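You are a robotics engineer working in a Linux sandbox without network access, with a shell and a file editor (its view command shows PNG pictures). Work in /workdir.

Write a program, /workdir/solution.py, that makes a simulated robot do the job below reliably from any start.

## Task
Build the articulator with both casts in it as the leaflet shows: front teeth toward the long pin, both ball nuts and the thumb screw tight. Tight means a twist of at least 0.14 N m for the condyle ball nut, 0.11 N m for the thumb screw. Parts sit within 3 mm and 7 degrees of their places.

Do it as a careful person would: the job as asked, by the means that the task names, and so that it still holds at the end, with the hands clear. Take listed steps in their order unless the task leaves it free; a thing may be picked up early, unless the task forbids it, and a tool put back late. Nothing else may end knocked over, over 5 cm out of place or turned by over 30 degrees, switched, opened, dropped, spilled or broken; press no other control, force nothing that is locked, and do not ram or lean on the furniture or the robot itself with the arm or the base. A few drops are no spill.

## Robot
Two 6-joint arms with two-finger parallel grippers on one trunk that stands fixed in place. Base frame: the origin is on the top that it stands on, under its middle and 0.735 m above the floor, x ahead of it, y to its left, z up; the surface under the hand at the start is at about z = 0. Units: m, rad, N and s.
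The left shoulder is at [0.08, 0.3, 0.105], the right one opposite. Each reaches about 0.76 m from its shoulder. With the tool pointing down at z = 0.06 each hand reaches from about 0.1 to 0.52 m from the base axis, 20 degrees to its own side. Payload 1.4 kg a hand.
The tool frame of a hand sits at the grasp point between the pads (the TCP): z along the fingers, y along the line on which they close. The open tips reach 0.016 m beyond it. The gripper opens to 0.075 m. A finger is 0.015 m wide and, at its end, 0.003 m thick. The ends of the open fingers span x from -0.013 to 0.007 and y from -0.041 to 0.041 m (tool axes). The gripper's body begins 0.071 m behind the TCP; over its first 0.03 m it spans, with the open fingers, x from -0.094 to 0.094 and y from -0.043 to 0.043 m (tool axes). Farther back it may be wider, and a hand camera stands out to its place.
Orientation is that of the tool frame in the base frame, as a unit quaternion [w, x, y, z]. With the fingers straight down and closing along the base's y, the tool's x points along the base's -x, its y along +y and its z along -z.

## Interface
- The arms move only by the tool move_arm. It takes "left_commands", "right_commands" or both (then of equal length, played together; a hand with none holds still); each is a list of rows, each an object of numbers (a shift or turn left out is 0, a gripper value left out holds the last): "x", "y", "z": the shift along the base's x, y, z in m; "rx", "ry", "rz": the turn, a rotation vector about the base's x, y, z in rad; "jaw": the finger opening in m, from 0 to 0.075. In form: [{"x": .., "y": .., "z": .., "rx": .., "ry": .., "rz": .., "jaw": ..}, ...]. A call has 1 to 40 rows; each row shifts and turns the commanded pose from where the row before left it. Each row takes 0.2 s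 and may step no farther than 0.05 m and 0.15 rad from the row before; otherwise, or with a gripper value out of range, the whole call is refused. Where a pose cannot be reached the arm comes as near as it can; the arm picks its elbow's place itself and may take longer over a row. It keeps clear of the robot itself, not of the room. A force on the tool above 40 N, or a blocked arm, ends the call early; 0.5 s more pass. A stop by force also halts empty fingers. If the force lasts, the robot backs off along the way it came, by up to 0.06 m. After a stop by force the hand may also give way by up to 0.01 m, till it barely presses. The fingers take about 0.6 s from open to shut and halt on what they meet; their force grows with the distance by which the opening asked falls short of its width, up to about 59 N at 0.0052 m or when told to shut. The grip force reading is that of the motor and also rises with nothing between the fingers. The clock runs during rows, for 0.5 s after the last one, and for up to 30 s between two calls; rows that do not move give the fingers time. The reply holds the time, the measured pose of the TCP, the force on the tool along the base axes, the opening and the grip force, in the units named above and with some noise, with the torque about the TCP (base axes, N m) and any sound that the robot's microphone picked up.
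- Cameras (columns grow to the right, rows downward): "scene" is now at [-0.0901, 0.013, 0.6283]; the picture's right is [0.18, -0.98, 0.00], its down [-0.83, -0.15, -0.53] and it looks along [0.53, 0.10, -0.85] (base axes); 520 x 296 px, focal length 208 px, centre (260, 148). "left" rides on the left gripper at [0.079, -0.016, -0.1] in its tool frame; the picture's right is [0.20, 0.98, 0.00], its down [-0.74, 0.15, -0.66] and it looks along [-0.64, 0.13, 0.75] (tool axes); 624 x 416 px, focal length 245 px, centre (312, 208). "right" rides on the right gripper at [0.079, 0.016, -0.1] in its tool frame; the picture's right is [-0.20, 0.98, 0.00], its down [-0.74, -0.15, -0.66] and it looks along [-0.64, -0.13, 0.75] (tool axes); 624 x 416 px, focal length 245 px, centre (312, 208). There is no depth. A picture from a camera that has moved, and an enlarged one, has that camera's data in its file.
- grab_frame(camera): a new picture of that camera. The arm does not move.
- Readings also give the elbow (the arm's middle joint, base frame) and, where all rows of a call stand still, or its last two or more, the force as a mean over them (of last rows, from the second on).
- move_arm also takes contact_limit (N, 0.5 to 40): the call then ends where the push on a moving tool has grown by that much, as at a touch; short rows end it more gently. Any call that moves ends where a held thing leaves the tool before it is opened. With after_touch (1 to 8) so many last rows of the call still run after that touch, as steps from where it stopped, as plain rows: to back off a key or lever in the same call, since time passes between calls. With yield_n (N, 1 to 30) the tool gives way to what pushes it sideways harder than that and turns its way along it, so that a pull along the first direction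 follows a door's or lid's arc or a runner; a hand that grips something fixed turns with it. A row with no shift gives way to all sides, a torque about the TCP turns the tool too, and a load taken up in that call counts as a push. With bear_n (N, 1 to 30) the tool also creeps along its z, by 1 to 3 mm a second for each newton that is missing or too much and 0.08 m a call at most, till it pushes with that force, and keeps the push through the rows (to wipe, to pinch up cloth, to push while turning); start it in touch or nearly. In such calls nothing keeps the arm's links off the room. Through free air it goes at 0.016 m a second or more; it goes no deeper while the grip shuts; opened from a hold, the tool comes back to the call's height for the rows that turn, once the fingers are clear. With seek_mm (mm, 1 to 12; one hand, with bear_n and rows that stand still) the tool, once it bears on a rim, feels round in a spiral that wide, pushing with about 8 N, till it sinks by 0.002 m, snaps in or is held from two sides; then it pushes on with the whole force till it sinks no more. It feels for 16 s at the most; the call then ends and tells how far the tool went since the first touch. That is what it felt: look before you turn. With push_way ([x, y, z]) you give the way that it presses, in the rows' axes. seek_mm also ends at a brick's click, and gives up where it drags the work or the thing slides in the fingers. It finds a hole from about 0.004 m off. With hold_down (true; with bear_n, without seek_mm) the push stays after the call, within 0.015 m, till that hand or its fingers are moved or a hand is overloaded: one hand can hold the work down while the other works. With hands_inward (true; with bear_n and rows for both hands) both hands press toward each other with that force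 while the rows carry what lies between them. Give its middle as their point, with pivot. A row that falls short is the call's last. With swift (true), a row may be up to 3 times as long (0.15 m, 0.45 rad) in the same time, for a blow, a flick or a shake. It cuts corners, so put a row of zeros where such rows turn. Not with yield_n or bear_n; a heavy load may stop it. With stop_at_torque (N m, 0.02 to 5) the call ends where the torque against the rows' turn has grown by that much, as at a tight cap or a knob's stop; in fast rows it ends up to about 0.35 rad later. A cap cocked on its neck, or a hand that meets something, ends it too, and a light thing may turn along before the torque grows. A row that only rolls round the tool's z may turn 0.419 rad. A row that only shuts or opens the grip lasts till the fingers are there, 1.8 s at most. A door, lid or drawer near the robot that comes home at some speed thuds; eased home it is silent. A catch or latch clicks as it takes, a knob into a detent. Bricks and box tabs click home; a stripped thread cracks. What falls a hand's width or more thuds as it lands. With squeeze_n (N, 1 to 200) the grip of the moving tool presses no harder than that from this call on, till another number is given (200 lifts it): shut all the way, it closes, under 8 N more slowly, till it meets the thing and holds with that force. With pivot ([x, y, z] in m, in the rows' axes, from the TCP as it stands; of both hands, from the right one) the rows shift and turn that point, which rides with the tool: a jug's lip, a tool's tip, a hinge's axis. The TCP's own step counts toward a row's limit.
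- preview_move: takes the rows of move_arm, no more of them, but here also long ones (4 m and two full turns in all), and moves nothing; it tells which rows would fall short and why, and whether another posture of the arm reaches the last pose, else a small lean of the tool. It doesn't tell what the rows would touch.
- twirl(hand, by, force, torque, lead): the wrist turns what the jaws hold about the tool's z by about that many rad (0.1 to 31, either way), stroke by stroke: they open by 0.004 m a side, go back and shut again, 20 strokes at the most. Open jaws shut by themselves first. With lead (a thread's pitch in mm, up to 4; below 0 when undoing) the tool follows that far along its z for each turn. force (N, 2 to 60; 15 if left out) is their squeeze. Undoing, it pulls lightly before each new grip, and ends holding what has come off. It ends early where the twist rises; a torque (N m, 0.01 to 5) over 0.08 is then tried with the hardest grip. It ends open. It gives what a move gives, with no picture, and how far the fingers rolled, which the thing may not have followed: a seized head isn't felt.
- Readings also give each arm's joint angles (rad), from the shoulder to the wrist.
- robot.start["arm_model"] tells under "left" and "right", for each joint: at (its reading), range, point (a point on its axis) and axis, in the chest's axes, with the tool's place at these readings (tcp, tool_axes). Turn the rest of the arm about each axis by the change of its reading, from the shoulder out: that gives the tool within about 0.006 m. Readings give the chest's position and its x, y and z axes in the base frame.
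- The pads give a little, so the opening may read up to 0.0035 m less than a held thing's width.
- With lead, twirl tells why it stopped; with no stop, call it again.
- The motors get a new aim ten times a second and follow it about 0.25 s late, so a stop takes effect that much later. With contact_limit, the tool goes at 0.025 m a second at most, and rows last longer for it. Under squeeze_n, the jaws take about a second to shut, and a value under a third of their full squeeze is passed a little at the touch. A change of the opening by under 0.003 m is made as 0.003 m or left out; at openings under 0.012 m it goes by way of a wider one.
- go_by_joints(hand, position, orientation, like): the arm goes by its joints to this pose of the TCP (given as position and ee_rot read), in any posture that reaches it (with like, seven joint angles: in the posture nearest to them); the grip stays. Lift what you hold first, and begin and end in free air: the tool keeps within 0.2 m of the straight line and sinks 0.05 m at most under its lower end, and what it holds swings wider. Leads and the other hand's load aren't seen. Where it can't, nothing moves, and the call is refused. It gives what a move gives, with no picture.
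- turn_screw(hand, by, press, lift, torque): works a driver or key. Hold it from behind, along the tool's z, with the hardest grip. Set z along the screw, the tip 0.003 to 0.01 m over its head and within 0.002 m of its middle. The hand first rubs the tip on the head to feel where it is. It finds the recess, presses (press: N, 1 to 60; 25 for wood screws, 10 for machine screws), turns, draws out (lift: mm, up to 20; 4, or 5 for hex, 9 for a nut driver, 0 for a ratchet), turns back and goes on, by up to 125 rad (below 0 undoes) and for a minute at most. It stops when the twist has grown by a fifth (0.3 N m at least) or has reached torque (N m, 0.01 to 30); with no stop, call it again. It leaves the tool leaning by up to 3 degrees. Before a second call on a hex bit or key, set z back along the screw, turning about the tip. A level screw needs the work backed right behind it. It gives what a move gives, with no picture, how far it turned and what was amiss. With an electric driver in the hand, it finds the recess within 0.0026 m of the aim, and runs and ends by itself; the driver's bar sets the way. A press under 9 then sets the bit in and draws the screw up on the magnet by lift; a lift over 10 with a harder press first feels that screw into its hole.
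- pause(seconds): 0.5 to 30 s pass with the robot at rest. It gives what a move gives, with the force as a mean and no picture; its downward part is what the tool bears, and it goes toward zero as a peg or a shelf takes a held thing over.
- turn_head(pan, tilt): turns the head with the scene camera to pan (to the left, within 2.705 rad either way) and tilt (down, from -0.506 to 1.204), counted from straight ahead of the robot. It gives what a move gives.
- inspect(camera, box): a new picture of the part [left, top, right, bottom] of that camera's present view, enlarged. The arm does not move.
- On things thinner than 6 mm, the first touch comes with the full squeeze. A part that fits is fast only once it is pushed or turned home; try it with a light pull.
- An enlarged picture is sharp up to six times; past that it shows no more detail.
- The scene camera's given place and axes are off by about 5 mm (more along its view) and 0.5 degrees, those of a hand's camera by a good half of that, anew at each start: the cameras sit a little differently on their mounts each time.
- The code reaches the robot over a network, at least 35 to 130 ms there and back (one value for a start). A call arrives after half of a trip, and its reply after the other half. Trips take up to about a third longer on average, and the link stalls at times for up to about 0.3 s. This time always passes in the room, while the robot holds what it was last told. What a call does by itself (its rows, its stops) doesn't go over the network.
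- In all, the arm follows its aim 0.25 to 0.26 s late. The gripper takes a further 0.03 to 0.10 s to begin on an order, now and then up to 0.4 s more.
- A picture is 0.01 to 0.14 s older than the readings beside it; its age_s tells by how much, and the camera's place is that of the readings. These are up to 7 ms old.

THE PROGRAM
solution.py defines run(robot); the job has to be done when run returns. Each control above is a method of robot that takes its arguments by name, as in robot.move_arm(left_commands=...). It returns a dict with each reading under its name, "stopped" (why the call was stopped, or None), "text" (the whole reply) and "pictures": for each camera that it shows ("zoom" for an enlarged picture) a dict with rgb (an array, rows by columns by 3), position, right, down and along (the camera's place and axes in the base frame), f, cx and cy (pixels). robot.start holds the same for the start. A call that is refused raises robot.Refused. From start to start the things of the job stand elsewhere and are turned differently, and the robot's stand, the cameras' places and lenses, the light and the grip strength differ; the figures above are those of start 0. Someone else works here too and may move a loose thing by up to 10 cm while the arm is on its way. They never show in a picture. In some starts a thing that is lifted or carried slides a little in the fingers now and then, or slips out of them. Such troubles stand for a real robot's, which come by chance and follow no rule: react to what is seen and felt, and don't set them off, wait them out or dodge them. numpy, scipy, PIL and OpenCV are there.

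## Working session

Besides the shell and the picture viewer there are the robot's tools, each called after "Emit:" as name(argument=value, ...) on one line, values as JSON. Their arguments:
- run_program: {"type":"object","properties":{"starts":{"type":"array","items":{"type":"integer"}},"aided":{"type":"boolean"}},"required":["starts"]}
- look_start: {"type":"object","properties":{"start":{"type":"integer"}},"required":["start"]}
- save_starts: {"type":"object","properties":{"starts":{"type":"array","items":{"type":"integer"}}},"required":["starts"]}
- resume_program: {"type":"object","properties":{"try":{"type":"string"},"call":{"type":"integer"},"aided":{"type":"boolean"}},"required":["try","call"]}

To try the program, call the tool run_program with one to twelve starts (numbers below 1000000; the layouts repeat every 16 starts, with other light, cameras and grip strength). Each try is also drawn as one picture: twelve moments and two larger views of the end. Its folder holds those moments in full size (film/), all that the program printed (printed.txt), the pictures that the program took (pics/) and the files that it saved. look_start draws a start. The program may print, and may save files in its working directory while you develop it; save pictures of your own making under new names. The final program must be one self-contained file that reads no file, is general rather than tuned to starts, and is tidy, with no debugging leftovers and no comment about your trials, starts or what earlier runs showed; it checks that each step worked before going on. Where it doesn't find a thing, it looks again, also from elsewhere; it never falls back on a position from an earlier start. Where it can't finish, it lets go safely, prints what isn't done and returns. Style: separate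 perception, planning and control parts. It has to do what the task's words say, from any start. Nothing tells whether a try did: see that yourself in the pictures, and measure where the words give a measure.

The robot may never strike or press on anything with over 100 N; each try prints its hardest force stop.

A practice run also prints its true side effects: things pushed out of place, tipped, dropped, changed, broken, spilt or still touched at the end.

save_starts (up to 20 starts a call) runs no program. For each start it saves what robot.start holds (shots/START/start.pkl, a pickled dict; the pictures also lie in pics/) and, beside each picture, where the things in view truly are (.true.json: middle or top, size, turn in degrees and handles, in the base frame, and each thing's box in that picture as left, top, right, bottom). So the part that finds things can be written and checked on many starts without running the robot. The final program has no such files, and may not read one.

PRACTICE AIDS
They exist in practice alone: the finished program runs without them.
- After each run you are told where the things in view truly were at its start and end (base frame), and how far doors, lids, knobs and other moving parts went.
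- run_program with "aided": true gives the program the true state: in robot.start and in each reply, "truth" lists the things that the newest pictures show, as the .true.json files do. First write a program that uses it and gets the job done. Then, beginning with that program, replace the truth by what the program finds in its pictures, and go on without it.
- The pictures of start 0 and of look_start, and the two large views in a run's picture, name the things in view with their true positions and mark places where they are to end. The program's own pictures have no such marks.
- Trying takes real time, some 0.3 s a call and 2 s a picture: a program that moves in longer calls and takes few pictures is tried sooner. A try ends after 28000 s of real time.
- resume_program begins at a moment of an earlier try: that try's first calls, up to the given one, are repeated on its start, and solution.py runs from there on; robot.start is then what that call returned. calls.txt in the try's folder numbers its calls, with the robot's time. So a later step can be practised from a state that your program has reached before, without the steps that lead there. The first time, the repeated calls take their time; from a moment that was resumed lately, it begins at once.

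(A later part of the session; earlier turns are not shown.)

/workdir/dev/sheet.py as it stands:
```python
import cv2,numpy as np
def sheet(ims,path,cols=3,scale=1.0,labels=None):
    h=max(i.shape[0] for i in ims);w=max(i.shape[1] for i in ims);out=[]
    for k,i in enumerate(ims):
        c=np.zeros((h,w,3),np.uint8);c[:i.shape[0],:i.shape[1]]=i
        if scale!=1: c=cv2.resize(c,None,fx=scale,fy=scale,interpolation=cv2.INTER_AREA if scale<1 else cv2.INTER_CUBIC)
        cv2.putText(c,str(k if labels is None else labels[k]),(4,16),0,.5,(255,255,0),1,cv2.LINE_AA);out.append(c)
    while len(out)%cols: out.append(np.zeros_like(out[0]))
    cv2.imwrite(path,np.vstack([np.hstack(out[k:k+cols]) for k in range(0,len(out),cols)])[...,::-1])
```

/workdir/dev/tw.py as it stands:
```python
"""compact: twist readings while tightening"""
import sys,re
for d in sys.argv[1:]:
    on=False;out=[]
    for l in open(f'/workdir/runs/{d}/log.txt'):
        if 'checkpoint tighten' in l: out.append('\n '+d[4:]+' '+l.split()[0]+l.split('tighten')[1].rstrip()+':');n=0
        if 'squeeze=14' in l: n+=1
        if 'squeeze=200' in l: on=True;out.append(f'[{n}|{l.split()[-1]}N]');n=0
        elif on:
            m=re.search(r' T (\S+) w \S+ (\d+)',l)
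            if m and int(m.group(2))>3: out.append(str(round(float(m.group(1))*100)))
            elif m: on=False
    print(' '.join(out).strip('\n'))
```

```bash
cd /workdir; cat solution.py; ls runs | tail -5; wc -l dev/src/*.py dev/lib.py
```

```text
import sys; sys.path.insert(0,'/workdir/dev')
from harness import *
def run(robot): whole(robot,None,{48:[(4,1,.3,-45)],49:[(5,1,.35,50),(8,2,1,0)],51:[(12,1,.35,0)],52:[(13,1,.4,0)],54:[(13,0,1,0)],56:[(11,0,1,0),(12,0,1,0)],57:[(9,0,1,0),(10,1,.4,0)]})
019_start42
019_start43
019_start47
020_start39
021_start39
   211 dev/src/a_geometry.py
   143 dev/src/b_solids.py
   219 dev/src/c_parts.py
   420 dev/src/d_tracker.py
   105 dev/src/e_hand.py
   102 dev/src/f_search.py
   390 dev/src/g_scene.py
   341 dev/src/h_plan.py
   131 dev/src/i_arm.py
   163 dev/src/i_fit.py
   108 dev/src/i_screw.py
   199 dev/src/j_job.py
  2532 dev/lib.py
  5064 total
```

```bash
cd /workdir; cat dev/harness.py
```

```text
"""dev only: logs, overlays and checkpoints round the real program"""
import pickle,os,time,io,sys,types,traceback,functools
import lib
from lib import *
from fitlib import overlay
from sheet import sheet
np.set_printoptions(precision=1,suppress=True,linewidth=200)
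U=np.array([1e3]*3+[57.3]*3)
class G: n=0;log=None;job=None;looks=0;clock=0;truth=None;keep=False
def log(*a):
    if G.log is None: G.log=open('log.txt','a')
    print(f'{G.n} {G.clock:.0f}s',*a,file=G.log,flush=True)
def V(v,d=1): return '['+' '.join(f'{x:.{d}f}'.replace('0.','.',1) if abs(x)<.95 and d else f'{x:.{d}f}' for x in v)+']'
KNOWN=('clock','left_','right_','chest','head pan','left joints allow','right joints allow')
class Spy:
    def __init__(s,robot): s._r=robot;s.start=robot.start;s.Refused=robot.Refused
    def __getattr__(s,name):
        f=getattr(s._r,name)
        def call(**k):
            r=f(**k);G.n+=1;G.clock=r.get('clock',G.clock);G.truth=r.get('truth',G.truth);G.last=r
            if name not in('grab_frame','inspect'):
                side=k.get('hand') or('right' if 'right_commands' in k and 'left_commands' not in k else 'left')
                extra=[l for l in r['text'].splitlines() if not l.startswith(KNOWN)]
                o={a:(len(b) if a.endswith('commands') else b) for a,b in k.items()}
                lag=''
                if G.job:
                    arm=next(a for h,a in G.job.arms.items() if h.side==side);lag=difference(arm.aim,tool_pose(r,side))*U
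                log('  ',name.replace('move_arm','m'),*[f'{a[0] if a.endswith("commands") else a[:7]}={b}' for a,b in o.items()],V(lag) if G.job else '','F',V(r.get(side+'_mean force',r[side+'_ft_force']),0),'T',r[side+'_ft_torque'][2],'w',round(r[side+'_grip_width']*1e3,1),round(r[side+'_grip_force']),r['stopped'] or '',' | '.join(extra).replace('hand out of reach, approached as far as the arm can','OUT')[:200])
            return r
        return call
def consts():
    d={}
    for k,v in vars(lib).items():
        if isinstance(v,Kind):
            d[k]=v;d[k+'.shape']=v.shape
            for i,g in enumerate(v.grips): d[f'{k}.g{i}']=g
        elif isinstance(v,Shape): d[k]=v
    for i,s in enumerate(LINKS): d[f'L{i}']=s
    for i,s in FINGERS.items(): d[f'F{i}']=s
    for y in(-16,16): d[f'W{y}']=WR[y]
    return d
WR={y:wrist_shape(y) for y in(-16,16)}
def dump(obj,path):
    ids={id(v):k for k,v in consts().items()}
    for h in G.job.scene.hands: ids[id(h.wrist.shape)]='W-16' if h.side=='left' else 'W16'
    class P(pickle.Pickler):
        def persistent_id(s,o): return 'robot' if o is G.job.robot else ids.get(id(o))
        def reducer_override(s,o):
            if isinstance(o,View): return View,(dict(f=o.f,cx=o.centre[0]+.5,cy=o.centre[1]+.5,rgb=o.rgb),o.camera)
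            return NotImplemented
    with open(path,'wb') as f: P(f).dump(obj)
def load(path,robot=None):
    c=consts()
    class Un(pickle.Unpickler):
        def persistent_load(s,k): return robot if k=='robot' else c[k]
    return Un(open(path,'rb')).load()
def checkpoint(tag,*extra):
    os.makedirs('ck',exist_ok=True);dump((G.job,G.n,extra),f'ck/{G.n:04d}.pkl');log('== checkpoint',tag)
def rel(part):
    S=G.job.scene;seat=S.seat(part);d=difference(seat,part.T);R=seat[:3,:3]
    lean=np.cross(UP,part.T[:3,2])@R
    return np.r_[d[:3]@R*1e3,lean[:2]*57.3,wrap(yaw_of(part.T)-yaw_of(seat),math.pi)*57.3 if part.kind.turns else 0]
def install():
    take=Scene.take_in
    def safe(S,fit,hand):
        G.looks+=1;pred=fit.prior[0][0];os.makedirs('ov',exist_ok=True)
        ims=[overlay(v,fit.traces,1,v.camera is not S.head) for v in fit.views];sheet(ims,f'ov/{G.n:04d}.jpg',len(ims))
        anch=S.anchoring(fit,hand);i=fit.free.index(hand.load) if hand.load in fit.free else None
        take(S,fit,hand)
        low={b.name:(round(s,2),c) for b,(s,c) in fit.verdicts.items() if c>25 and s<.62};t=''
        if i is not None:
            p=hand.load;d=difference(fit.prior[i][0],p.local)*U
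            t=f'load {fit.verdicts[p][0]:.2f}/{fit.verdicts[p][1]} mv {norm(d[:3]):.1f},{norm(d[3:]):.1f}'+(f' seat {V(rel(p))}' if norm(rel(p)[:2])<40 else '')
        log('  look',hand.side[0],len(fit.views),f'{anch:.2f}',V(difference(pred,hand.T)[:3]*1e3),t,low or '',*(['base',V(b)] if norm(b:=difference(S.board.T,S.base.T)[[0,1,5]]*U[[0,1,5]])>1.2 else []))
    Scene.take_in=safe
    cf=Scene.confirms
    def confirms(S,fit,p):
        log('  confirm',p.name,'%.2f/%d'%fit.verdicts.get(p,(0,0)));return cf(S,fit,p)
    Scene.confirms=confirms
    cu=Scene.catch_up
    def catch(S,fit,p):
        a=fit.before(p);r=cu(S,fit,p)
        if r: log('  catch_up',p.name,V(difference(a,p.local)*U))
        return r
    Scene.catch_up=catch
    se=Scene.search
    def search(S,view,p,places,att,cov):
        t=time.process_time();r=se(S,view,p,places,att,cov)
        if view.camera is not S.head or not r: log('  search',p.name,len(places),len(att),r,V(p.position*1e3,0) if r else '',f'{time.process_time()-t:.0f}s')
        return r
    Scene.search=search
    def pr(*a): log('!!',*a);print(G.n,*a)
    lib.print=pr
    def wrapm(name):
        f=getattr(Job,name)
        @functools.wraps(f)
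        def g(J,*a,**k):
            tag=name+' '+' '.join(x.name for x in a if isinstance(x,Part))
            checkpoint(tag,*a)
            r=f(J,*a,**k)
            for x in a:
                if isinstance(x,Part) and x.parent is J.scene.base: log('== after',tag,V(rel(x)))
                break
            return r
        setattr(Job,name,g)
    for n in('pick','place','tighten','recover'):
        if hasattr(Job,n): wrapm(n)
    pg=Planner.next_move
    def next_move(P,part,*a,**k):
        t=time.process_time();g,b=pg(P,part,*a,**k)
        if g: log('  grasp',g.hand.side,f'tilt {math.acos(-g.hold[2,2])/DEG:.0f} heading {yaw_of(part.T@g.hold@pose(DOWN))/DEG:.0f} width {g.grip.width*1e3:.0f}/{g.opening*1e3:.0f}',*(['via',V(b.T[:3,3]*1e3,0),V(b.T[:3,2])] if b else []),f'{time.process_time()-t:.0f}s')
        return g,b
    Planner.next_move=next_move
def begin(robot,ck=None):
    install();spy=Spy(robot)
    if ck is None: G.job=Job(spy);return G.job,()
    job,G.n,extra=load(ck,spy);G.job=job
    job.__dict__.setdefault('sought',set())
    for p in job.scene.parts+[job.scene.base,job.scene.holder]:
        if 'handled' not in vars(p): p.handled=p.home is not None;p.home=upright(p.T) if p.home is None else p.home
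    for h in job.scene.hands: h.camera.housing=h.links
    return job,extra
def drops(todo):
    """todo: (part index, k-th call while held, share of its rows, extra tilt)"""
    send=Arm.send;count={}
    def f(A,rows,**o):
        p=A.hand.load
        if p and todo and G.job.scene.parts.index(p)==todo[0][0]:
            count[p]=count.get(p,-1)+1
            if count[p]==todo[0][1]:
                _,_,share,tilt=todo.pop(0);lib.print('TEST DROP',p.name);key=A.hand.side+'_commands'
                A.take(A.robot.move_arm(**{key:rows[:max(1,round(share*len(rows)))][:40]}))
                if tilt: A.robot.move_arm(**{key:[dict(zip(('rx','ry','rz'),(A.hand.T[:3,1]*-tilt*DEG/10).tolist()))]*10})
                A.robot.move_arm(**{key:[{'jaw':min(.075,A.hand.width+.012)},{}]})
                A.take(A.robot.move_arm(**{key:[{'z':.012}]*2+[{'jaw':0.}]}));A.command=moved(A.hand.read,-A.sag);rows=[{}]
        return send(A,rows,**o)
    Arm.send=f
def whole(robot,ck=None,plan=None):
    J,_=begin(robot,ck);drops(list((plan or {}).get(int(os.getcwd().split('start')[-1]),[])))
    try:
        try:
            if not ck: J.survey();log('known',len(J.scene.things()))
            J.build()
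        except (Unfinished,Mishap,robot.Refused) as e: lib.print('Stopped:',e)
        checkpoint('end');J.stand_back()
        bad=[p.name for p in J.scene.parts if not J.scene.is_seated(p) or (p.kind.thread and not p.tight)]
        lib.print('not done:',len(bad),bad[:2])
        for p in J.scene.parts: log('final',p.name,V(rel(p)))
    except Exception:
        log(traceback.format_exc()[-1500:]);print(traceback.format_exc()[-300:])

def topple(robot,ck,tilt=40,shift=(0,0,0),yaw=0):
    J,(p,)=begin(robot,ck);S=J.scene;h=p.parent;arm=J.arms[h]
    try:
        arm.move(shifted(h.T,np.array(shift)*MM*[1,1,0]))
        T=turned(h.T,yaw*DEG*UP,h.position);T=turned(T,T[:3,1]*-tilt*DEG,h.position);arm.move(shifted(T,shift[2]*MM*UP))
        S.lose(p);arm.grip(.05);J.robot.pause(seconds=3);J.recover();J.mount(p)
        if p is S.parts[0]: J.mount(S.parts[1])
    except Exception:
        log(traceback.format_exc()[-1500:]);print(traceback.format_exc()[-300:])
```

Emit:
run_program(starts=[48,49,50,51,52,54,56,57,59,60,61,62])

```text
start 48: the program ran to its end; ended at 1051 s after 782 calls; force stops 0; side effects: none; picture: runs/022_start48/film.png
truly, at the start (base frame, m): pillar middle [0.317, 0.446, 0.038], turned -96.0 degrees; pillar middle [0.311, 0.391, 0.038], turned -96.0 degrees; cross bar middle [0.494, 0.353, 0.021], turned -96.0 degrees; incisal table middle [0.246, -0.17, 0.014], turned -96.0 degrees; lower mounting plate middle [0.305, 0.321, 0.015], turned -96.0 degrees; lower cast middle [0.383, 0.223, 0.025], turned -96.0 degrees; wax bite middle [0.473, 0.215, 0.014], turned -96.0 degrees; upper cast middle [0.288, 0.222, 0.029], turned -96.0 degrees; upper mounting plate middle [0.468, -0.087, 0.021], turned -96.0 degrees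; upper arm middle [0.378, -0.239, 0.025], turned -96.0 degrees; incisal pin middle [0.236, -0.281, 0.064], turned -96.0 degrees; condyle ball nut middle [0.405, 0.422, 0.023], turned -96.0 degrees; condyle ball nut middle [0.4, 0.367, 0.023], turned -96.0 degrees; thumb screw middle [0.24, -0.23, 0.038], turned -96.0 degrees; articulator base middle [0.361, 0.074, 0.055], turned -96.0 degrees; articulator work board middle [0.366, 0.074, 0.019], turned -96.0 degrees
truly, at the end (base frame, m): pillar middle [0.437, 0.122, 0.052], turned -139.0 degrees; pillar middle [0.425, 0.012, 0.051], turned -152.0 degrees; cross bar middle [0.431, 0.068, 0.086], turned 84.0 degrees; incisal table middle [0.246, -0.17, 0.014], turned -96.0 degrees; lower mounting plate middle [0.305, 0.321, 0.015], turned -96.0 degrees; lower cast middle [0.383, 0.223, 0.025], turned -96.0 degrees; wax bite middle [0.473, 0.215, 0.014], turned -96.0 degrees; upper cast middle [0.288, 0.222, 0.029], turned -96.0 degrees; upper mounting plate middle [0.468, -0.087, 0.021], turned -96.0 degrees; upper arm middle [0.378, -0.239, 0.025], turned -96.0 degrees; incisal pin middle [0.235, -0.28, 0.064], turned -96.0 degrees; condyle ball nut middle [0.383, 0.389, 0.018], turned 40.0 degrees; condyle ball nut middle [0.425, 0.013, 0.106], turned -154.0 degrees; thumb screw middle [0.24, -0.23, 0.038], turned -96.0 degrees
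396 TEST DROP ball nut
437 Trying again: the ball nut doesn't sit right.
446 Trying again: the ball nut is not where it was.
451 Trying again: the ball nut is not where it was.
477 Trying again: the ball nut is not where it was.
502 Trying again: the ball nut lies badly in the fingers.
550 Trying again: the ball nut lies badly in the fingers.
606 Trying again: the ball nut lies badly in the fingers.
649 Trying again: the ball nut lies badly in the fingers.
696 Trying again: the ball nut lies badly in the fingers.
741 Trying again: the ball nut lies badly in the fingers.
779 Stopped: the ball nut could not be fitted
782 not done: 10 ['ball nut', 'incisal table']

start 49: the program ran to its end; ended at 1672 s after 1123 calls; force stops 0; side effects: none; picture: runs/022_start49/film.png
truly, at the start (base frame, m): pillar middle [0.312, 0.458, 0.038], turned -95.0 degrees; pillar middle [0.307, 0.403, 0.038], turned -95.0 degrees; cross bar middle [0.49, 0.368, 0.021], turned -95.0 degrees; incisal table middle [0.251, -0.159, 0.014], turned -95.0 degrees; lower mounting plate middle [0.301, 0.333, 0.015], turned -95.0 degrees; lower cast middle [0.382, 0.236, 0.025], turned -95.0 degrees; wax bite middle [0.471, 0.229, 0.014], turned -95.0 degrees; upper cast middle [0.286, 0.234, 0.029], turned -95.0 degrees; upper mounting plate middle [0.471, -0.072, 0.021], turned -95.0 degrees; upper arm middle [0.384, -0.225, 0.025], turned -95.0 degrees; incisal pin middle [0.242, -0.27, 0.064], turned -95.0 degrees; condyle ball nut middle [0.4, 0.435, 0.023], turned -95.0 degrees; condyle ball nut middle [0.396, 0.381, 0.023], turned -95.0 degrees; thumb screw middle [0.246, -0.219, 0.038], turned -95.0 degrees; articulator base middle [0.362, 0.087, 0.055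], turned -95.0 degrees; articulator work board middle [0.366, 0.087, 0.019], turned -95.0 degrees
truly, at the end (base frame, m): pillar middle [0.438, 0.136, 0.051], turned -154.0 degrees; pillar middle [0.426, 0.027, 0.051], turned -151.0 degrees; cross bar middle [0.431, 0.082, 0.086], turned 84.0 degrees; incisal table middle [0.293, 0.095, 0.028], turned -100.0 degrees; lower cast middle [0.351, 0.089, 0.047], turned -96.0 degrees; wax bite middle [0.351, 0.09, 0.066], turned -96.0 degrees; upper cast middle [0.351, 0.09, 0.084], turned -98.0 degrees; upper mounting plate middle [0.353, 0.09, 0.106], turned -99.0 degrees; upper arm middle [0.36, 0.09, 0.119], turned -96.0 degrees; incisal pin middle [0.294, 0.096, 0.089], turned -21.0 degrees; condyle ball nut middle [0.437, 0.136, 0.106], turned -167.0 degrees; condyle ball nut middle [0.426, 0.027, 0.106], turned -150.0 degrees; thumb screw middle [0.353, 0.09, 0.121], turned -87.0 degrees
566 TEST DROP incisal table
571 Trying again: the incisal table slipped out of the fingers.
721 TEST DROP wax bite
725 Trying again: the wax bite slipped out of the fingers.
1123 not done: 0 []

start 50: the program ran to its end; ended at 1740 s after 1170 calls; force stops 0; side effects: none; picture: runs/022_start50/film.png
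truly, at the start (base frame, m): pillar middle [0.353, 0.418, 0.038], turned -100.0 degrees; pillar middle [0.343, 0.364, 0.038], turned -100.0 degrees; cross bar middle [0.521, 0.31, 0.021], turned -100.0 degrees; incisal table middle [0.231, -0.19, 0.014], turned -100.0 degrees; lower mounting plate middle [0.33, 0.295, 0.015], turned -100.0 degrees; lower cast middle [0.401, 0.19, 0.025], turned -100.0 degrees; wax bite middle [0.489, 0.174, 0.014], turned -100.0 degrees; upper cast middle [0.305, 0.198, 0.029], turned -100.0 degrees; upper mounting plate middle [0.459, -0.126, 0.021], turned -100.0 degrees; upper arm middle [0.357, -0.269, 0.025], turned -100.0 degrees; incisal pin middle [0.212, -0.3, 0.064], turned -100.0 degrees; condyle ball nut middle [0.439, 0.387, 0.023], turned -100.0 degrees; condyle ball nut middle [0.429, 0.332, 0.023], turned -100.0 degrees; thumb screw middle [0.22, -0.249, 0.038], turned -100.0 degrees; articulator base middle [0.366, 0.044, 0.055], turned -100.0 degrees; articulator work board middle [0.371, 0.043, 0.019], turned -100.0 degrees
truly, at the end (base frame, m): pillar middle [0.446, 0.086, 0.051], turned -137.0 degrees; pillar middle [0.426, -0.022, 0.051], turned -160.0 degrees; cross bar middle [0.435, 0.032, 0.086], turned 79.0 degrees; incisal table middle [0.298, 0.058, 0.028], turned -94.0 degrees; lower cast middle [0.354, 0.046, 0.047], turned -102.0 degrees; wax bite middle [0.354, 0.046, 0.066], turned -102.0 degrees; upper cast middle [0.354, 0.046, 0.084], turned -101.0 degrees; upper mounting plate middle [0.356, 0.046, 0.106], turned -101.0 degrees; upper arm middle [0.364, 0.045, 0.119], turned -101.0 degrees; incisal pin middle [0.299, 0.058, 0.089], turned -24.0 degrees; condyle ball nut middle [0.425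, -0.022, 0.106], turned -168.0 degrees; condyle ball nut middle [0.445, 0.086, 0.106], turned -130.0 degrees; thumb screw middle [0.356, 0.046, 0.121], turned -46.0 degrees
1170 not done: 0 []

start 51: the program ran to its end; ended at 1780 s after 1270 calls; force stops 0; side effects: none; picture: runs/022_start51/film.png
truly, at the start (base frame, m): pillar middle [0.18, 0.498, 0.038], turned -81.0 degrees; pillar middle [0.188, 0.443, 0.038], turned -81.0 degrees; cross bar middle [0.374, 0.451, 0.021], turned -81.0 degrees; incisal table middle [0.263, -0.117, 0.014], turned -81.0 degrees; lower mounting plate middle [0.199, 0.374, 0.015], turned -81.0 degrees; lower cast middle [0.299, 0.298, 0.025], turned -81.0 degrees; wax bite middle [0.388, 0.312, 0.014], turned -81.0 degrees; upper cast middle [0.207, 0.274, 0.029], turned -81.0 degrees; upper mounting plate middle [0.458, 0.019, 0.021], turned -81.0 degrees; upper arm middle [0.408, -0.15, 0.025], turned -81.0 degrees; incisal pin middle [0.28, -0.226, 0.064], turned -81.0 degrees; condyle ball nut middle [0.271, 0.496, 0.023], turned -81.0 degrees; condyle ball nut middle [0.279, 0.442, 0.023], turned -81.0 degrees; thumb screw middle [0.272, -0.176, 0.038], turned -81.0 degrees
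truly, at the end (base frame, m): pillar middle [0.376, 0.215, 0.051], turned -152.0 degrees; pillar middle [0.393, 0.106, 0.051], turned 165.0 degrees; cross bar middle [0.384, 0.16, 0.086], turned 99.0 degrees; incisal table middle [0.246, 0.14, 0.028], turned -66.0 degrees; lower cast middle [0.302, 0.147, 0.047], turned -82.0 degrees; wax bite middle [0.303, 0.148, 0.066], turned -84.0 degrees; upper cast middle [0.303, 0.148, 0.084], turned -84.0 degrees; upper mounting plate middle [0.304, 0.149, 0.106], turned -85.0 degrees; upper arm middle [0.312, 0.15, 0.119], turned -82.0 degrees; incisal pin middle [0.246, 0.14, 0.089], turned 166.0 degrees; condyle ball nut middle [0.375, 0.215, 0.106], turned -168.0 degrees; condyle ball nut middle [0.392, 0.106, 0.106], turned -151.0 degrees; thumb screw middle [0.304, 0.149, 0.121], turned -96.0 degrees
939 TEST DROP incisal pin
943 Trying again: the incisal pin slipped out of the fingers.
1270 not done: 0 []

start 52: the program ran to its end; ended at 1679 s after 1199 calls; force stops 0; side effects: none; picture: runs/022_start52/film.png
truly, at the start (base frame, m): pillar middle [0.159, 0.531, 0.038], turned -77.0 degrees; pillar middle [0.171, 0.477, 0.038], turned -77.0 degrees; cross bar middle [0.356, 0.498, 0.021], turned -77.0 degrees; incisal table middle [0.284, -0.076, 0.014], turned -77.0 degrees; lower mounting plate middle [0.186, 0.409, 0.015], turned -77.0 degrees; lower cast middle [0.291, 0.34, 0.025], turned -77.0 degrees; wax bite middle [0.379, 0.36, 0.014], turned -77.0 degrees; upper cast middle [0.201, 0.31, 0.029], turned -77.0 degrees; upper mounting plate middle [0.469, 0.072, 0.021], turned -77.0 degrees; upper arm middle [0.43, -0.1, 0.025], turned -77.0 degrees; incisal pin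 middle [0.309, -0.184, 0.064], turned -77.0 degrees; condyle ball nut middle [0.25, 0.536, 0.023], turned -77.0 degrees; condyle ball nut middle [0.262, 0.482, 0.023], turned -77.0 degrees; thumb screw middle [0.297, -0.135, 0.038], turned -77.0 degrees; articulator base middle [0.317, 0.192, 0.055], turned -77.0 degrees; articulator work board middle [0.321, 0.193, 0.019], turned -77.0 degrees
truly, at the end (base frame, m): pillar middle [0.373, 0.263, 0.051], turned -157.0 degrees; pillar middle [0.397, 0.155, 0.051], turned -167.0 degrees; cross bar middle [0.386, 0.209, 0.086], turned 102.0 degrees; incisal table middle [0.249, 0.178, 0.028], turned -66.0 degrees; lower cast middle [0.304, 0.191, 0.047], turned -78.0 degrees; wax bite middle [0.304, 0.191, 0.066], turned -78.0 degrees; upper cast middle [0.304, 0.19, 0.084], turned -78.0 degrees; upper mounting plate middle [0.307, 0.19, 0.106], turned -77.0 degrees; upper arm middle [0.315, 0.192, 0.12], turned -77.0 degrees; incisal pin middle [0.25, 0.177, 0.089], turned -32.0 degrees; condyle ball nut middle [0.373, 0.263, 0.106], turned -151.0 degrees; condyle ball nut middle [0.397, 0.155, 0.106], turned -149.0 degrees; thumb screw middle [0.301, 0.183, 0.129], turned -34.0 degrees
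961 TEST DROP thumb screw
965 Trying again: the thumb screw slipped out of the fingers.
1131 Trying again: the thumb screw is not where it was.
1188 Trying again: the thumb screw doesn't sit right.
1194 Trying again: the thumb screw is not where it was.
1196 Stopped: no hand can bring the thumb screw to its place
1199 not done: 1 ['thumb screw']

start 54: the program ran to its end; ended at 1698 s after 1221 calls; force stops 0; side effects: none; picture: runs/022_start54/film.png
truly, at the start (base frame, m): pillar middle [0.202, 0.482, 0.038], turned -82.0 degrees; cross bar middle [0.396, 0.435, 0.021], turned -82.0 degrees; incisal table middle [0.283, -0.133, 0.014], turned -82.0 degrees; lower mounting plate middle [0.221, 0.359, 0.015], turned -82.0 degrees; lower cast middle [0.321, 0.282, 0.025], turned -82.0 degrees; wax bite middle [0.41, 0.296, 0.014], turned -82.0 degrees; upper cast middle [0.228, 0.259, 0.029], turned -82.0 degrees; upper mounting plate middle [0.478, 0.002, 0.021], turned -82.0 degrees; upper arm middle [0.427, -0.167, 0.025], turned -82.0 degrees; incisal pin middle [0.297, -0.24, 0.064], turned -81.0 degrees; condyle ball nut middle [0.294, 0.481, 0.023], turned -82.0 degrees; condyle ball nut middle [0.302, 0.426, 0.023], turned -82.0 degrees; thumb screw middle [0.291, -0.192, 0.038], turned -82.0 degrees; articulator base middle [0.335, 0.133, 0.055], turned -82.0 degrees; articulator work board middle [0.34, 0.134, 0.019], turned -82.0 degrees; leaflet middle [0.607, 0.158, 0.133], turned -81.0 degrees
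truly, at the end (base frame, m): pillar middle [0.399, 0.198, 0.051], turned -152.0 degrees; pillar middle [0.413, 0.089, 0.051], turned -178.0 degrees; cross bar middle [0.406, 0.144, 0.086], turned 98.0 degrees; incisal table middle [0.267, 0.126, 0.028], turned -54.0 degrees; lower cast middle [0.324, 0.133, 0.047], turned -83.0 degrees; wax bite middle [0.325, 0.134, 0.066], turned -85.0 degrees; upper cast middle [0.325, 0.134, 0.084], turned -86.0 degrees; upper mounting plate middle [0.327, 0.135, 0.106], turned -87.0 degrees; upper arm middle [0.334, 0.135, 0.119], turned -83.0 degrees; incisal pin middle [0.267, 0.127, 0.089], turned -21.0 degrees; condyle ball nut middle [0.398, 0.198, 0.106], turned -125.0 degrees; condyle ball nut middle [0.413, 0.089, 0.106], turned -167.0 degrees; thumb screw middle [0.327, 0.135, 0.121], turned -106.0 degrees
204 Trying again: the cross bar slipped out of the fingers.
1008 TEST DROP thumb screw
1012 Trying again: the thumb screw slipped out of the fingers.
1221 not done: 0 []

start 56: the program ran to its end; ended at 1972 s after 1267 calls; force stops 0; side effects: none; picture: runs/022_start56/film.png
truly, at the start (base frame, m): cross bar middle [0.446, 0.397, 0.021], turned -91.0 degrees; incisal table middle [0.243, -0.145, 0.014], turned -91.0 degrees; lower mounting plate middle [0.26, 0.35, 0.015], turned -91.0 degrees; lower cast middle [0.347, 0.258, 0.025], turned -91.0 degrees; wax bite middle [0.437, 0.257, 0.014], turned -91.0 degrees; upper cast middle [0.252, 0.25, 0.029], turned -91.0 degrees; upper mounting plate middle [0.457, -0.044, 0.021], turned -91.0 degrees; upper arm middle [0.38, -0.202, 0.025], turned -91.0 degrees; incisal pin middle [0.242, -0.256, 0.064], turned -91.0 degrees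; condyle ball nut middle [0.352, 0.458, 0.023], turned -91.0 degrees; condyle ball nut middle [0.351, 0.403, 0.023], turned -91.0 degrees; thumb screw middle [0.242, -0.205, 0.038], turned -91.0 degrees; articulator base middle [0.337, 0.108, 0.055], turned -91.0 degrees; articulator work board middle [0.342, 0.108, 0.019], turned -91.0 degrees; leaflet middle [0.605, 0.082, 0.133], turned -90.0 degrees
truly, at the end (base frame, m): pillar middle [0.409, 0.164, 0.051], turned -148.0 degrees; pillar middle [0.407, 0.054, 0.051], turned -146.0 degrees; cross bar middle [0.407, 0.109, 0.086], turned 89.0 degrees; incisal table middle [0.268, 0.111, 0.028], turned -49.0 degrees; lower cast middle [0.325, 0.11, 0.047], turned -92.0 degrees; wax bite middle [0.326, 0.111, 0.066], turned -93.0 degrees; upper cast middle [0.326, 0.111, 0.084], turned -94.0 degrees; upper mounting plate middle [0.328, 0.111, 0.106], turned -95.0 degrees; upper arm middle [0.335, 0.111, 0.119], turned -92.0 degrees; incisal pin middle [0.268, 0.113, 0.089], turned -34.0 degrees; condyle ball nut middle [0.406, 0.054, 0.106], turned -148.0 degrees; thumb screw middle [0.328, 0.111, 0.121], turned -72.0 degrees
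924 TEST DROP upper arm
928 Trying again: the upper arm slipped out of the fingers.
1002 TEST DROP incisal pin
1006 Trying again: the incisal pin slipped out of the fingers.
1267 not done: 0 []

start 57: the program ran to its end; ended at 1927 s after 1322 calls; force stops 0; side effects: none; picture: runs/022_start57/film.png
truly, at the start (base frame, m): pillar middle [0.323, 0.446, 0.038], turned -100.0 degrees; pillar middle [0.313, 0.392, 0.038], turned -100.0 degrees; cross bar middle [0.492, 0.339, 0.021], turned -100.0 degrees; incisal table middle [0.203, -0.162, 0.014], turned -100.0 degrees; lower mounting plate middle [0.301, 0.323, 0.015], turned -100.0 degrees; lower cast middle [0.371, 0.219, 0.025], turned -100.0 degrees; wax bite middle [0.46, 0.203, 0.014], turned -100.0 degrees; upper cast middle [0.276, 0.226, 0.029], turned -100.0 degrees; upper mounting plate middle [0.431, -0.097, 0.021], turned -100.0 degrees; upper arm middle [0.329, -0.241, 0.025], turned -100.0 degrees; incisal pin middle [0.184, -0.272, 0.064], turned -100.0 degrees; condyle ball nut middle [0.409, 0.415, 0.023], turned -100.0 degrees; condyle ball nut middle [0.399, 0.361, 0.023], turned -100.0 degrees; thumb screw middle [0.193, -0.221, 0.038], turned -100.0 degrees; articulator base middle [0.338, 0.072, 0.055], turned -100.0 degrees; articulator work board middle [0.342, 0.072, 0.019], turned -100.0 degrees
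truly, at the end (base frame, m): pillar middle [0.418, 0.114, 0.051], turned -153.0 degrees; pillar middle [0.397, 0.006, 0.051], turned -146.0 degrees; cross bar middle [0.407, 0.06, 0.086], turned 79.0 degrees; incisal table middle [0.27, 0.087, 0.028], turned -76.0 degrees; lower cast middle [0.326, 0.075, 0.047], turned -102.0 degrees; wax bite middle [0.327, 0.076, 0.066], turned -104.0 degrees; upper cast middle [0.327, 0.076, 0.084], turned -104.0 degrees; upper mounting plate middle [0.329, 0.076, 0.106], turned -105.0 degrees; upper arm middle [0.336, 0.074, 0.119], turned -102.0 degrees; incisal pin middle [0.27, 0.088, 0.089], turned -67.0 degrees; condyle ball nut middle [0.417, 0.114, 0.106], turned -133.0 degrees; condyle ball nut middle [0.397, 0.006, 0.106], turned -155.0 degrees; thumb screw middle [0.329, 0.076, 0.121], turned -54.0 degrees
163 Trying again: the cross bar slipped out of the fingers.
217 Trying again: the ball nut is not where it was.
811 TEST DROP upper cast
815 Trying again: the upper cast slipped out of the fingers.
875 TEST DROP upper plate
879 Trying again: the upper plate slipped out of the fingers.
1322 not done: 1 ['incisal pin']

start 59: the program ran to its end; ended at 2024 s after 1373 calls; force stops 0; side effects: none; picture: runs/022_start59/film.png
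truly, at the start (base frame, m): pillar middle [0.209, 0.507, 0.038], turned -83.0 degrees; pillar middle [0.216, 0.452, 0.038], turned -83.0 degrees; cross bar middle [0.402, 0.454, 0.021], turned -83.0 degrees; incisal table middle [0.273, -0.11, 0.014], turned -83.0 degrees; lower mounting plate middle [0.224, 0.383, 0.015], turned -83.0 degrees; lower cast middle [0.322, 0.304, 0.025], turned -83.0 degrees; wax bite middle [0.412, 0.315, 0.014], turned -83.0 degrees; upper cast middle [0.229, 0.283, 0.029], turned -83.0 degrees; upper mounting plate middle [0.472, 0.02, 0.021], turned -83.0 degrees; upper arm middle [0.417, -0.148, 0.025], turned -83.0 degrees; incisal pin middle [0.287, -0.22, 0.064], turned -83.0 degrees; condyle ball nut middle [0.3, 0.503, 0.023], turned -83.0 degrees; condyle ball nut middle [0.307, 0.448, 0.023], turned -83.0 degrees; thumb screw middle [0.28, -0.169, 0.038], turned -83.0 degrees
truly, at the end (base frame, m): pillar middle [0.404, 0.109, 0.051], turned 152.0 degrees; pillar middle [0.396, 0.218, 0.051], turned -101.0 degrees; cross bar middle [0.4, 0.164, 0.086], turned 94.0 degrees; incisal table middle [0.261, 0.153, 0.028], turned -42.0 degrees; lower cast middle [0.318, 0.157, 0.047], turned -87.0 degrees; wax bite middle [0.318, 0.158, 0.066], turned -88.0 degrees; upper cast middle [0.318, 0.158, 0.084], turned -89.0 degrees; upper mounting plate middle [0.32, 0.159, 0.106], turned -90.0 degrees; upper arm middle [0.328, 0.159, 0.119], turned -87.0 degrees; incisal pin middle [0.26, 0.155, 0.089], turned -59.0 degrees; condyle ball nut middle [0.395, 0.218, 0.106], turned -132.0 degrees; condyle ball nut middle [0.403, 0.109, 0.106], turned 154.0 degrees; thumb screw middle [0.32, 0.159, 0.121], turned -102.0 degrees
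55 Trying again: the pillar slipped out of the fingers.
869 Trying again: the lower cast slipped out of the fingers.
1373 not done: 0 []

start 60: the program ran to its end; ended at 1580 s after 1116 calls; force stops 0; side effects: none; picture: runs/022_start60/film.png
truly, at the start (base frame, m): pillar middle [0.237, 0.487, 0.038], turned -85.0 degrees; cross bar middle [0.429, 0.429, 0.021], turned -85.0 degrees; incisal table middle [0.283, -0.131, 0.014], turned -85.0 degrees; lower mounting plate middle [0.249, 0.363, 0.015], turned -85.0 degrees; lower cast middle [0.345, 0.281, 0.025], turned -85.0 degrees; wax bite middle [0.434, 0.29, 0.014], turned -85.0 degrees; upper cast middle [0.251, 0.263, 0.029], turned -85.0 degrees; upper mounting plate middle [0.486, -0.007, 0.021], turned -85.0 degrees; upper arm middle [0.426, -0.173, 0.025], turned -85.0 degrees; incisal pin middle [0.294, -0.239, 0.064], turned -84.0 degrees; condyle ball nut middle [0.328, 0.48, 0.023], turned -85.0 degrees; condyle ball nut middle [0.333, 0.426, 0.023], turned -85.0 degrees; thumb screw middle [0.289, -0.191, 0.038], turned -85.0 degrees; articulator base middle [0.351, 0.131, 0.055], turned -85.0 degrees; articulator work board middle [0.355, 0.131, 0.019], turned -85.0 degrees; leaflet middle [0.612, 0.145, 0.133], turned -85.0 degrees
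truly, at the end (base frame, m): pillar middle [0.417, 0.193, 0.051], turned -140.0 degrees; pillar middle [0.426, 0.083, 0.051], turned -140.0 degrees; cross bar middle [0.421, 0.139, 0.086], turned 95.0 degrees; incisal table middle [0.283, 0.127, 0.028], turned -85.0 degrees; lower cast middle [0.34, 0.132, 0.047], turned -87.0 degrees; wax bite middle [0.34, 0.133, 0.066], turned -88.0 degrees; upper cast middle [0.339, 0.133, 0.084], turned -89.0 degrees; upper mounting plate middle [0.341, 0.134, 0.106], turned -89.0 degrees; upper arm middle [0.349, 0.134, 0.119], turned -86.0 degrees; incisal pin middle [0.282, 0.129, 0.089], turned -25.0 degrees; condyle ball nut middle [0.416, 0.193, 0.106], turned -159.0 degrees; condyle ball nut middle [0.425, 0.084, 0.106], turned -142.0 degrees; thumb screw middle [0.341, 0.134, 0.121], turned -49.0 degrees
707 Trying again: the wax bite is not where it was.
1116 not done: 0 []

start 61: the program ran to its end; ended at 1752 s after 1192 calls; force stops 0; side effects: none; picture: runs/022_start61/film.png
truly, at the start (base frame, m): pillar middle [0.228, 0.485, 0.038], turned -84.0 degrees; cross bar middle [0.42, 0.429, 0.021], turned -84.0 degrees; incisal table middle [0.28, -0.133, 0.014], turned -84.0 degrees; lower mounting plate middle [0.241, 0.361, 0.015], turned -84.0 degrees; lower cast middle [0.337, 0.28, 0.025], turned -84.0 degrees; wax bite middle [0.427, 0.289, 0.014], turned -84.0 degrees; upper cast middle [0.244, 0.26, 0.029], turned -84.0 degrees; upper mounting plate middle [0.482, -0.007, 0.021], turned -84.0 degrees; upper arm middle [0.423, -0.174, 0.025], turned -84.0 degrees; incisal pin middle [0.292, -0.243, 0.064], turned -84.0 degrees; condyle ball nut middle [0.319, 0.479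, 0.023], turned -84.0 degrees; condyle ball nut middle [0.325, 0.424, 0.023], turned -84.0 degrees; thumb screw middle [0.286, -0.193, 0.038], turned -84.0 degrees; articulator base middle [0.345, 0.13, 0.055], turned -84.0 degrees; articulator work board middle [0.349, 0.13, 0.019], turned -84.0 degrees; leaflet middle [0.609, 0.191, 0.133], turned -87.0 degrees
truly, at the end (base frame, m): pillar middle [0.408, 0.196, 0.051], turned -160.0 degrees; pillar middle [0.424, 0.087, 0.051], turned -151.0 degrees; cross bar middle [0.415, 0.141, 0.086], turned 98.0 degrees; incisal table middle [0.278, 0.122, 0.028], turned -63.0 degrees; lower cast middle [0.334, 0.13, 0.047], turned -84.0 degrees; wax bite middle [0.334, 0.131, 0.066], turned -85.0 degrees; upper cast middle [0.335, 0.131, 0.084], turned -85.0 degrees; upper mounting plate middle [0.337, 0.132, 0.106], turned -86.0 degrees; upper arm middle [0.344, 0.133, 0.119], turned -83.0 degrees; incisal pin middle [0.277, 0.124, 0.089], turned -25.0 degrees; condyle ball nut middle [0.408, 0.196, 0.106], turned -157.0 degrees; condyle ball nut middle [0.423, 0.087, 0.106], turned -135.0 degrees; thumb screw middle [0.337, 0.132, 0.121], turned -96.0 degrees
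1192 not done: 0 []

start 62: the program ran to its end; ended at 1894 s after 1334 calls; force stops 0; side effects: none; picture: runs/022_start62/film.png
truly, at the start (base frame, m): pillar middle [0.213, 0.513, 0.038], turned -83.0 degrees; pillar middle [0.22, 0.458, 0.038], turned -83.0 degrees; cross bar middle [0.406, 0.462, 0.021], turned -83.0 degrees; incisal table middle [0.283, -0.103, 0.014], turned -83.0 degrees; lower mounting plate middle [0.229, 0.389, 0.015], turned -83.0 degrees; lower cast middle [0.328, 0.311, 0.025], turned -83.0 degrees; wax bite middle [0.417, 0.323, 0.014], turned -83.0 degrees; upper cast middle [0.235, 0.289, 0.029], turned -83.0 degrees; upper mounting plate middle [0.481, 0.028, 0.021], turned -83.0 degrees; upper arm middle [0.427, -0.14, 0.025], turned -83.0 degrees; incisal pin middle [0.298, -0.213, 0.064], turned -83.0 degrees; condyle ball nut middle [0.304, 0.51, 0.023], turned -83.0 degrees; condyle ball nut middle [0.311, 0.455, 0.023], turned -83.0 degrees; thumb screw middle [0.291, -0.163, 0.038], turned -83.0 degrees
truly, at the end (base frame, m): pillar middle [0.401, 0.223, 0.051], turned -138.0 degrees; pillar middle [0.415, 0.114, 0.051], turned -159.0 degrees; cross bar middle [0.408, 0.169, 0.086], turned 96.0 degrees; incisal table middle [0.269, 0.152, 0.028], turned -69.0 degrees; lower cast middle [0.326, 0.159, 0.047], turned -84.0 degrees; wax bite middle [0.326, 0.159, 0.066], turned -85.0 degrees; upper cast middle [0.326, 0.16, 0.084], turned -86.0 degrees; upper mounting plate middle [0.328, 0.16, 0.106], turned -88.0 degrees; upper arm middle [0.336, 0.161, 0.119], turned -84.0 degrees; incisal pin middle [0.27, 0.154, 0.089], turned -39.0 degrees; condyle ball nut middle [0.414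, 0.114, 0.106], turned -156.0 degrees; condyle ball nut middle [0.401, 0.223, 0.106], turned -156.0 degrees; thumb screw middle [0.328, 0.16, 0.121], turned -99.0 degrees
467 Trying again: the ball nut is not down and tight.
1334 not done: 0 []
```

```bash
cd /workdir; python3 dev/tw.py runs/022_* 2>&1 | tail -40; grep -h "final" runs/022_start57/log.txt
```

```text
Traceback (most recent call last):
  File "/workdir/dev/tw.py", line 5, in <module>
    for l in open(f'/workdir/runs/{d}/log.txt'):
             ~~~~^^^^^^^^^^^^^^^^^^^^^^^^^^^^^^
FileNotFoundError: [Errno 2] No such file or directory: '/workdir/runs/runs/022_start48/log.txt'
1322 1927s final pillar [-.0 -.4 -.4 .1 .3 .0]
1322 1927s final pillar [.4 -.2 -.1 .1 .6 .0]
1322 1927s final cross bar [.6 -.1 -.3 .2 -.2 -.3]
1322 1927s final ball nut [-.1 -.2 .1 .5 -.2 .0]
1322 1927s final ball nut [.1 .2 .1 -.2 -.4 .0]
1322 1927s final incisal table [-.4 .1 .0 .2 .3 .0]
1322 1927s final lower plate [-.5 -.4 .0 -.2 .2 -.1]
1322 1927s final lower cast [-1.1 -.2 .1 -.1 .5 -.7]
1322 1927s final wax bite [-.2 .4 .0 .0 -.0 .2]
1322 1927s final upper cast [.7 -.4 -.1 -.1 .5 -.0]
1322 1927s final upper plate [.3 .2 .1 -.9 .0 -.1]
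1322 1927s final upper arm [-.1 .1 -.1 .1 -.2 -.1]
1322 1927s final incisal pin [1.1 -2.7 .5 -.6 -.4 .0]
1322 1927s final thumb screw [-.7 -.1 .4 .0 1.8 .0]
```

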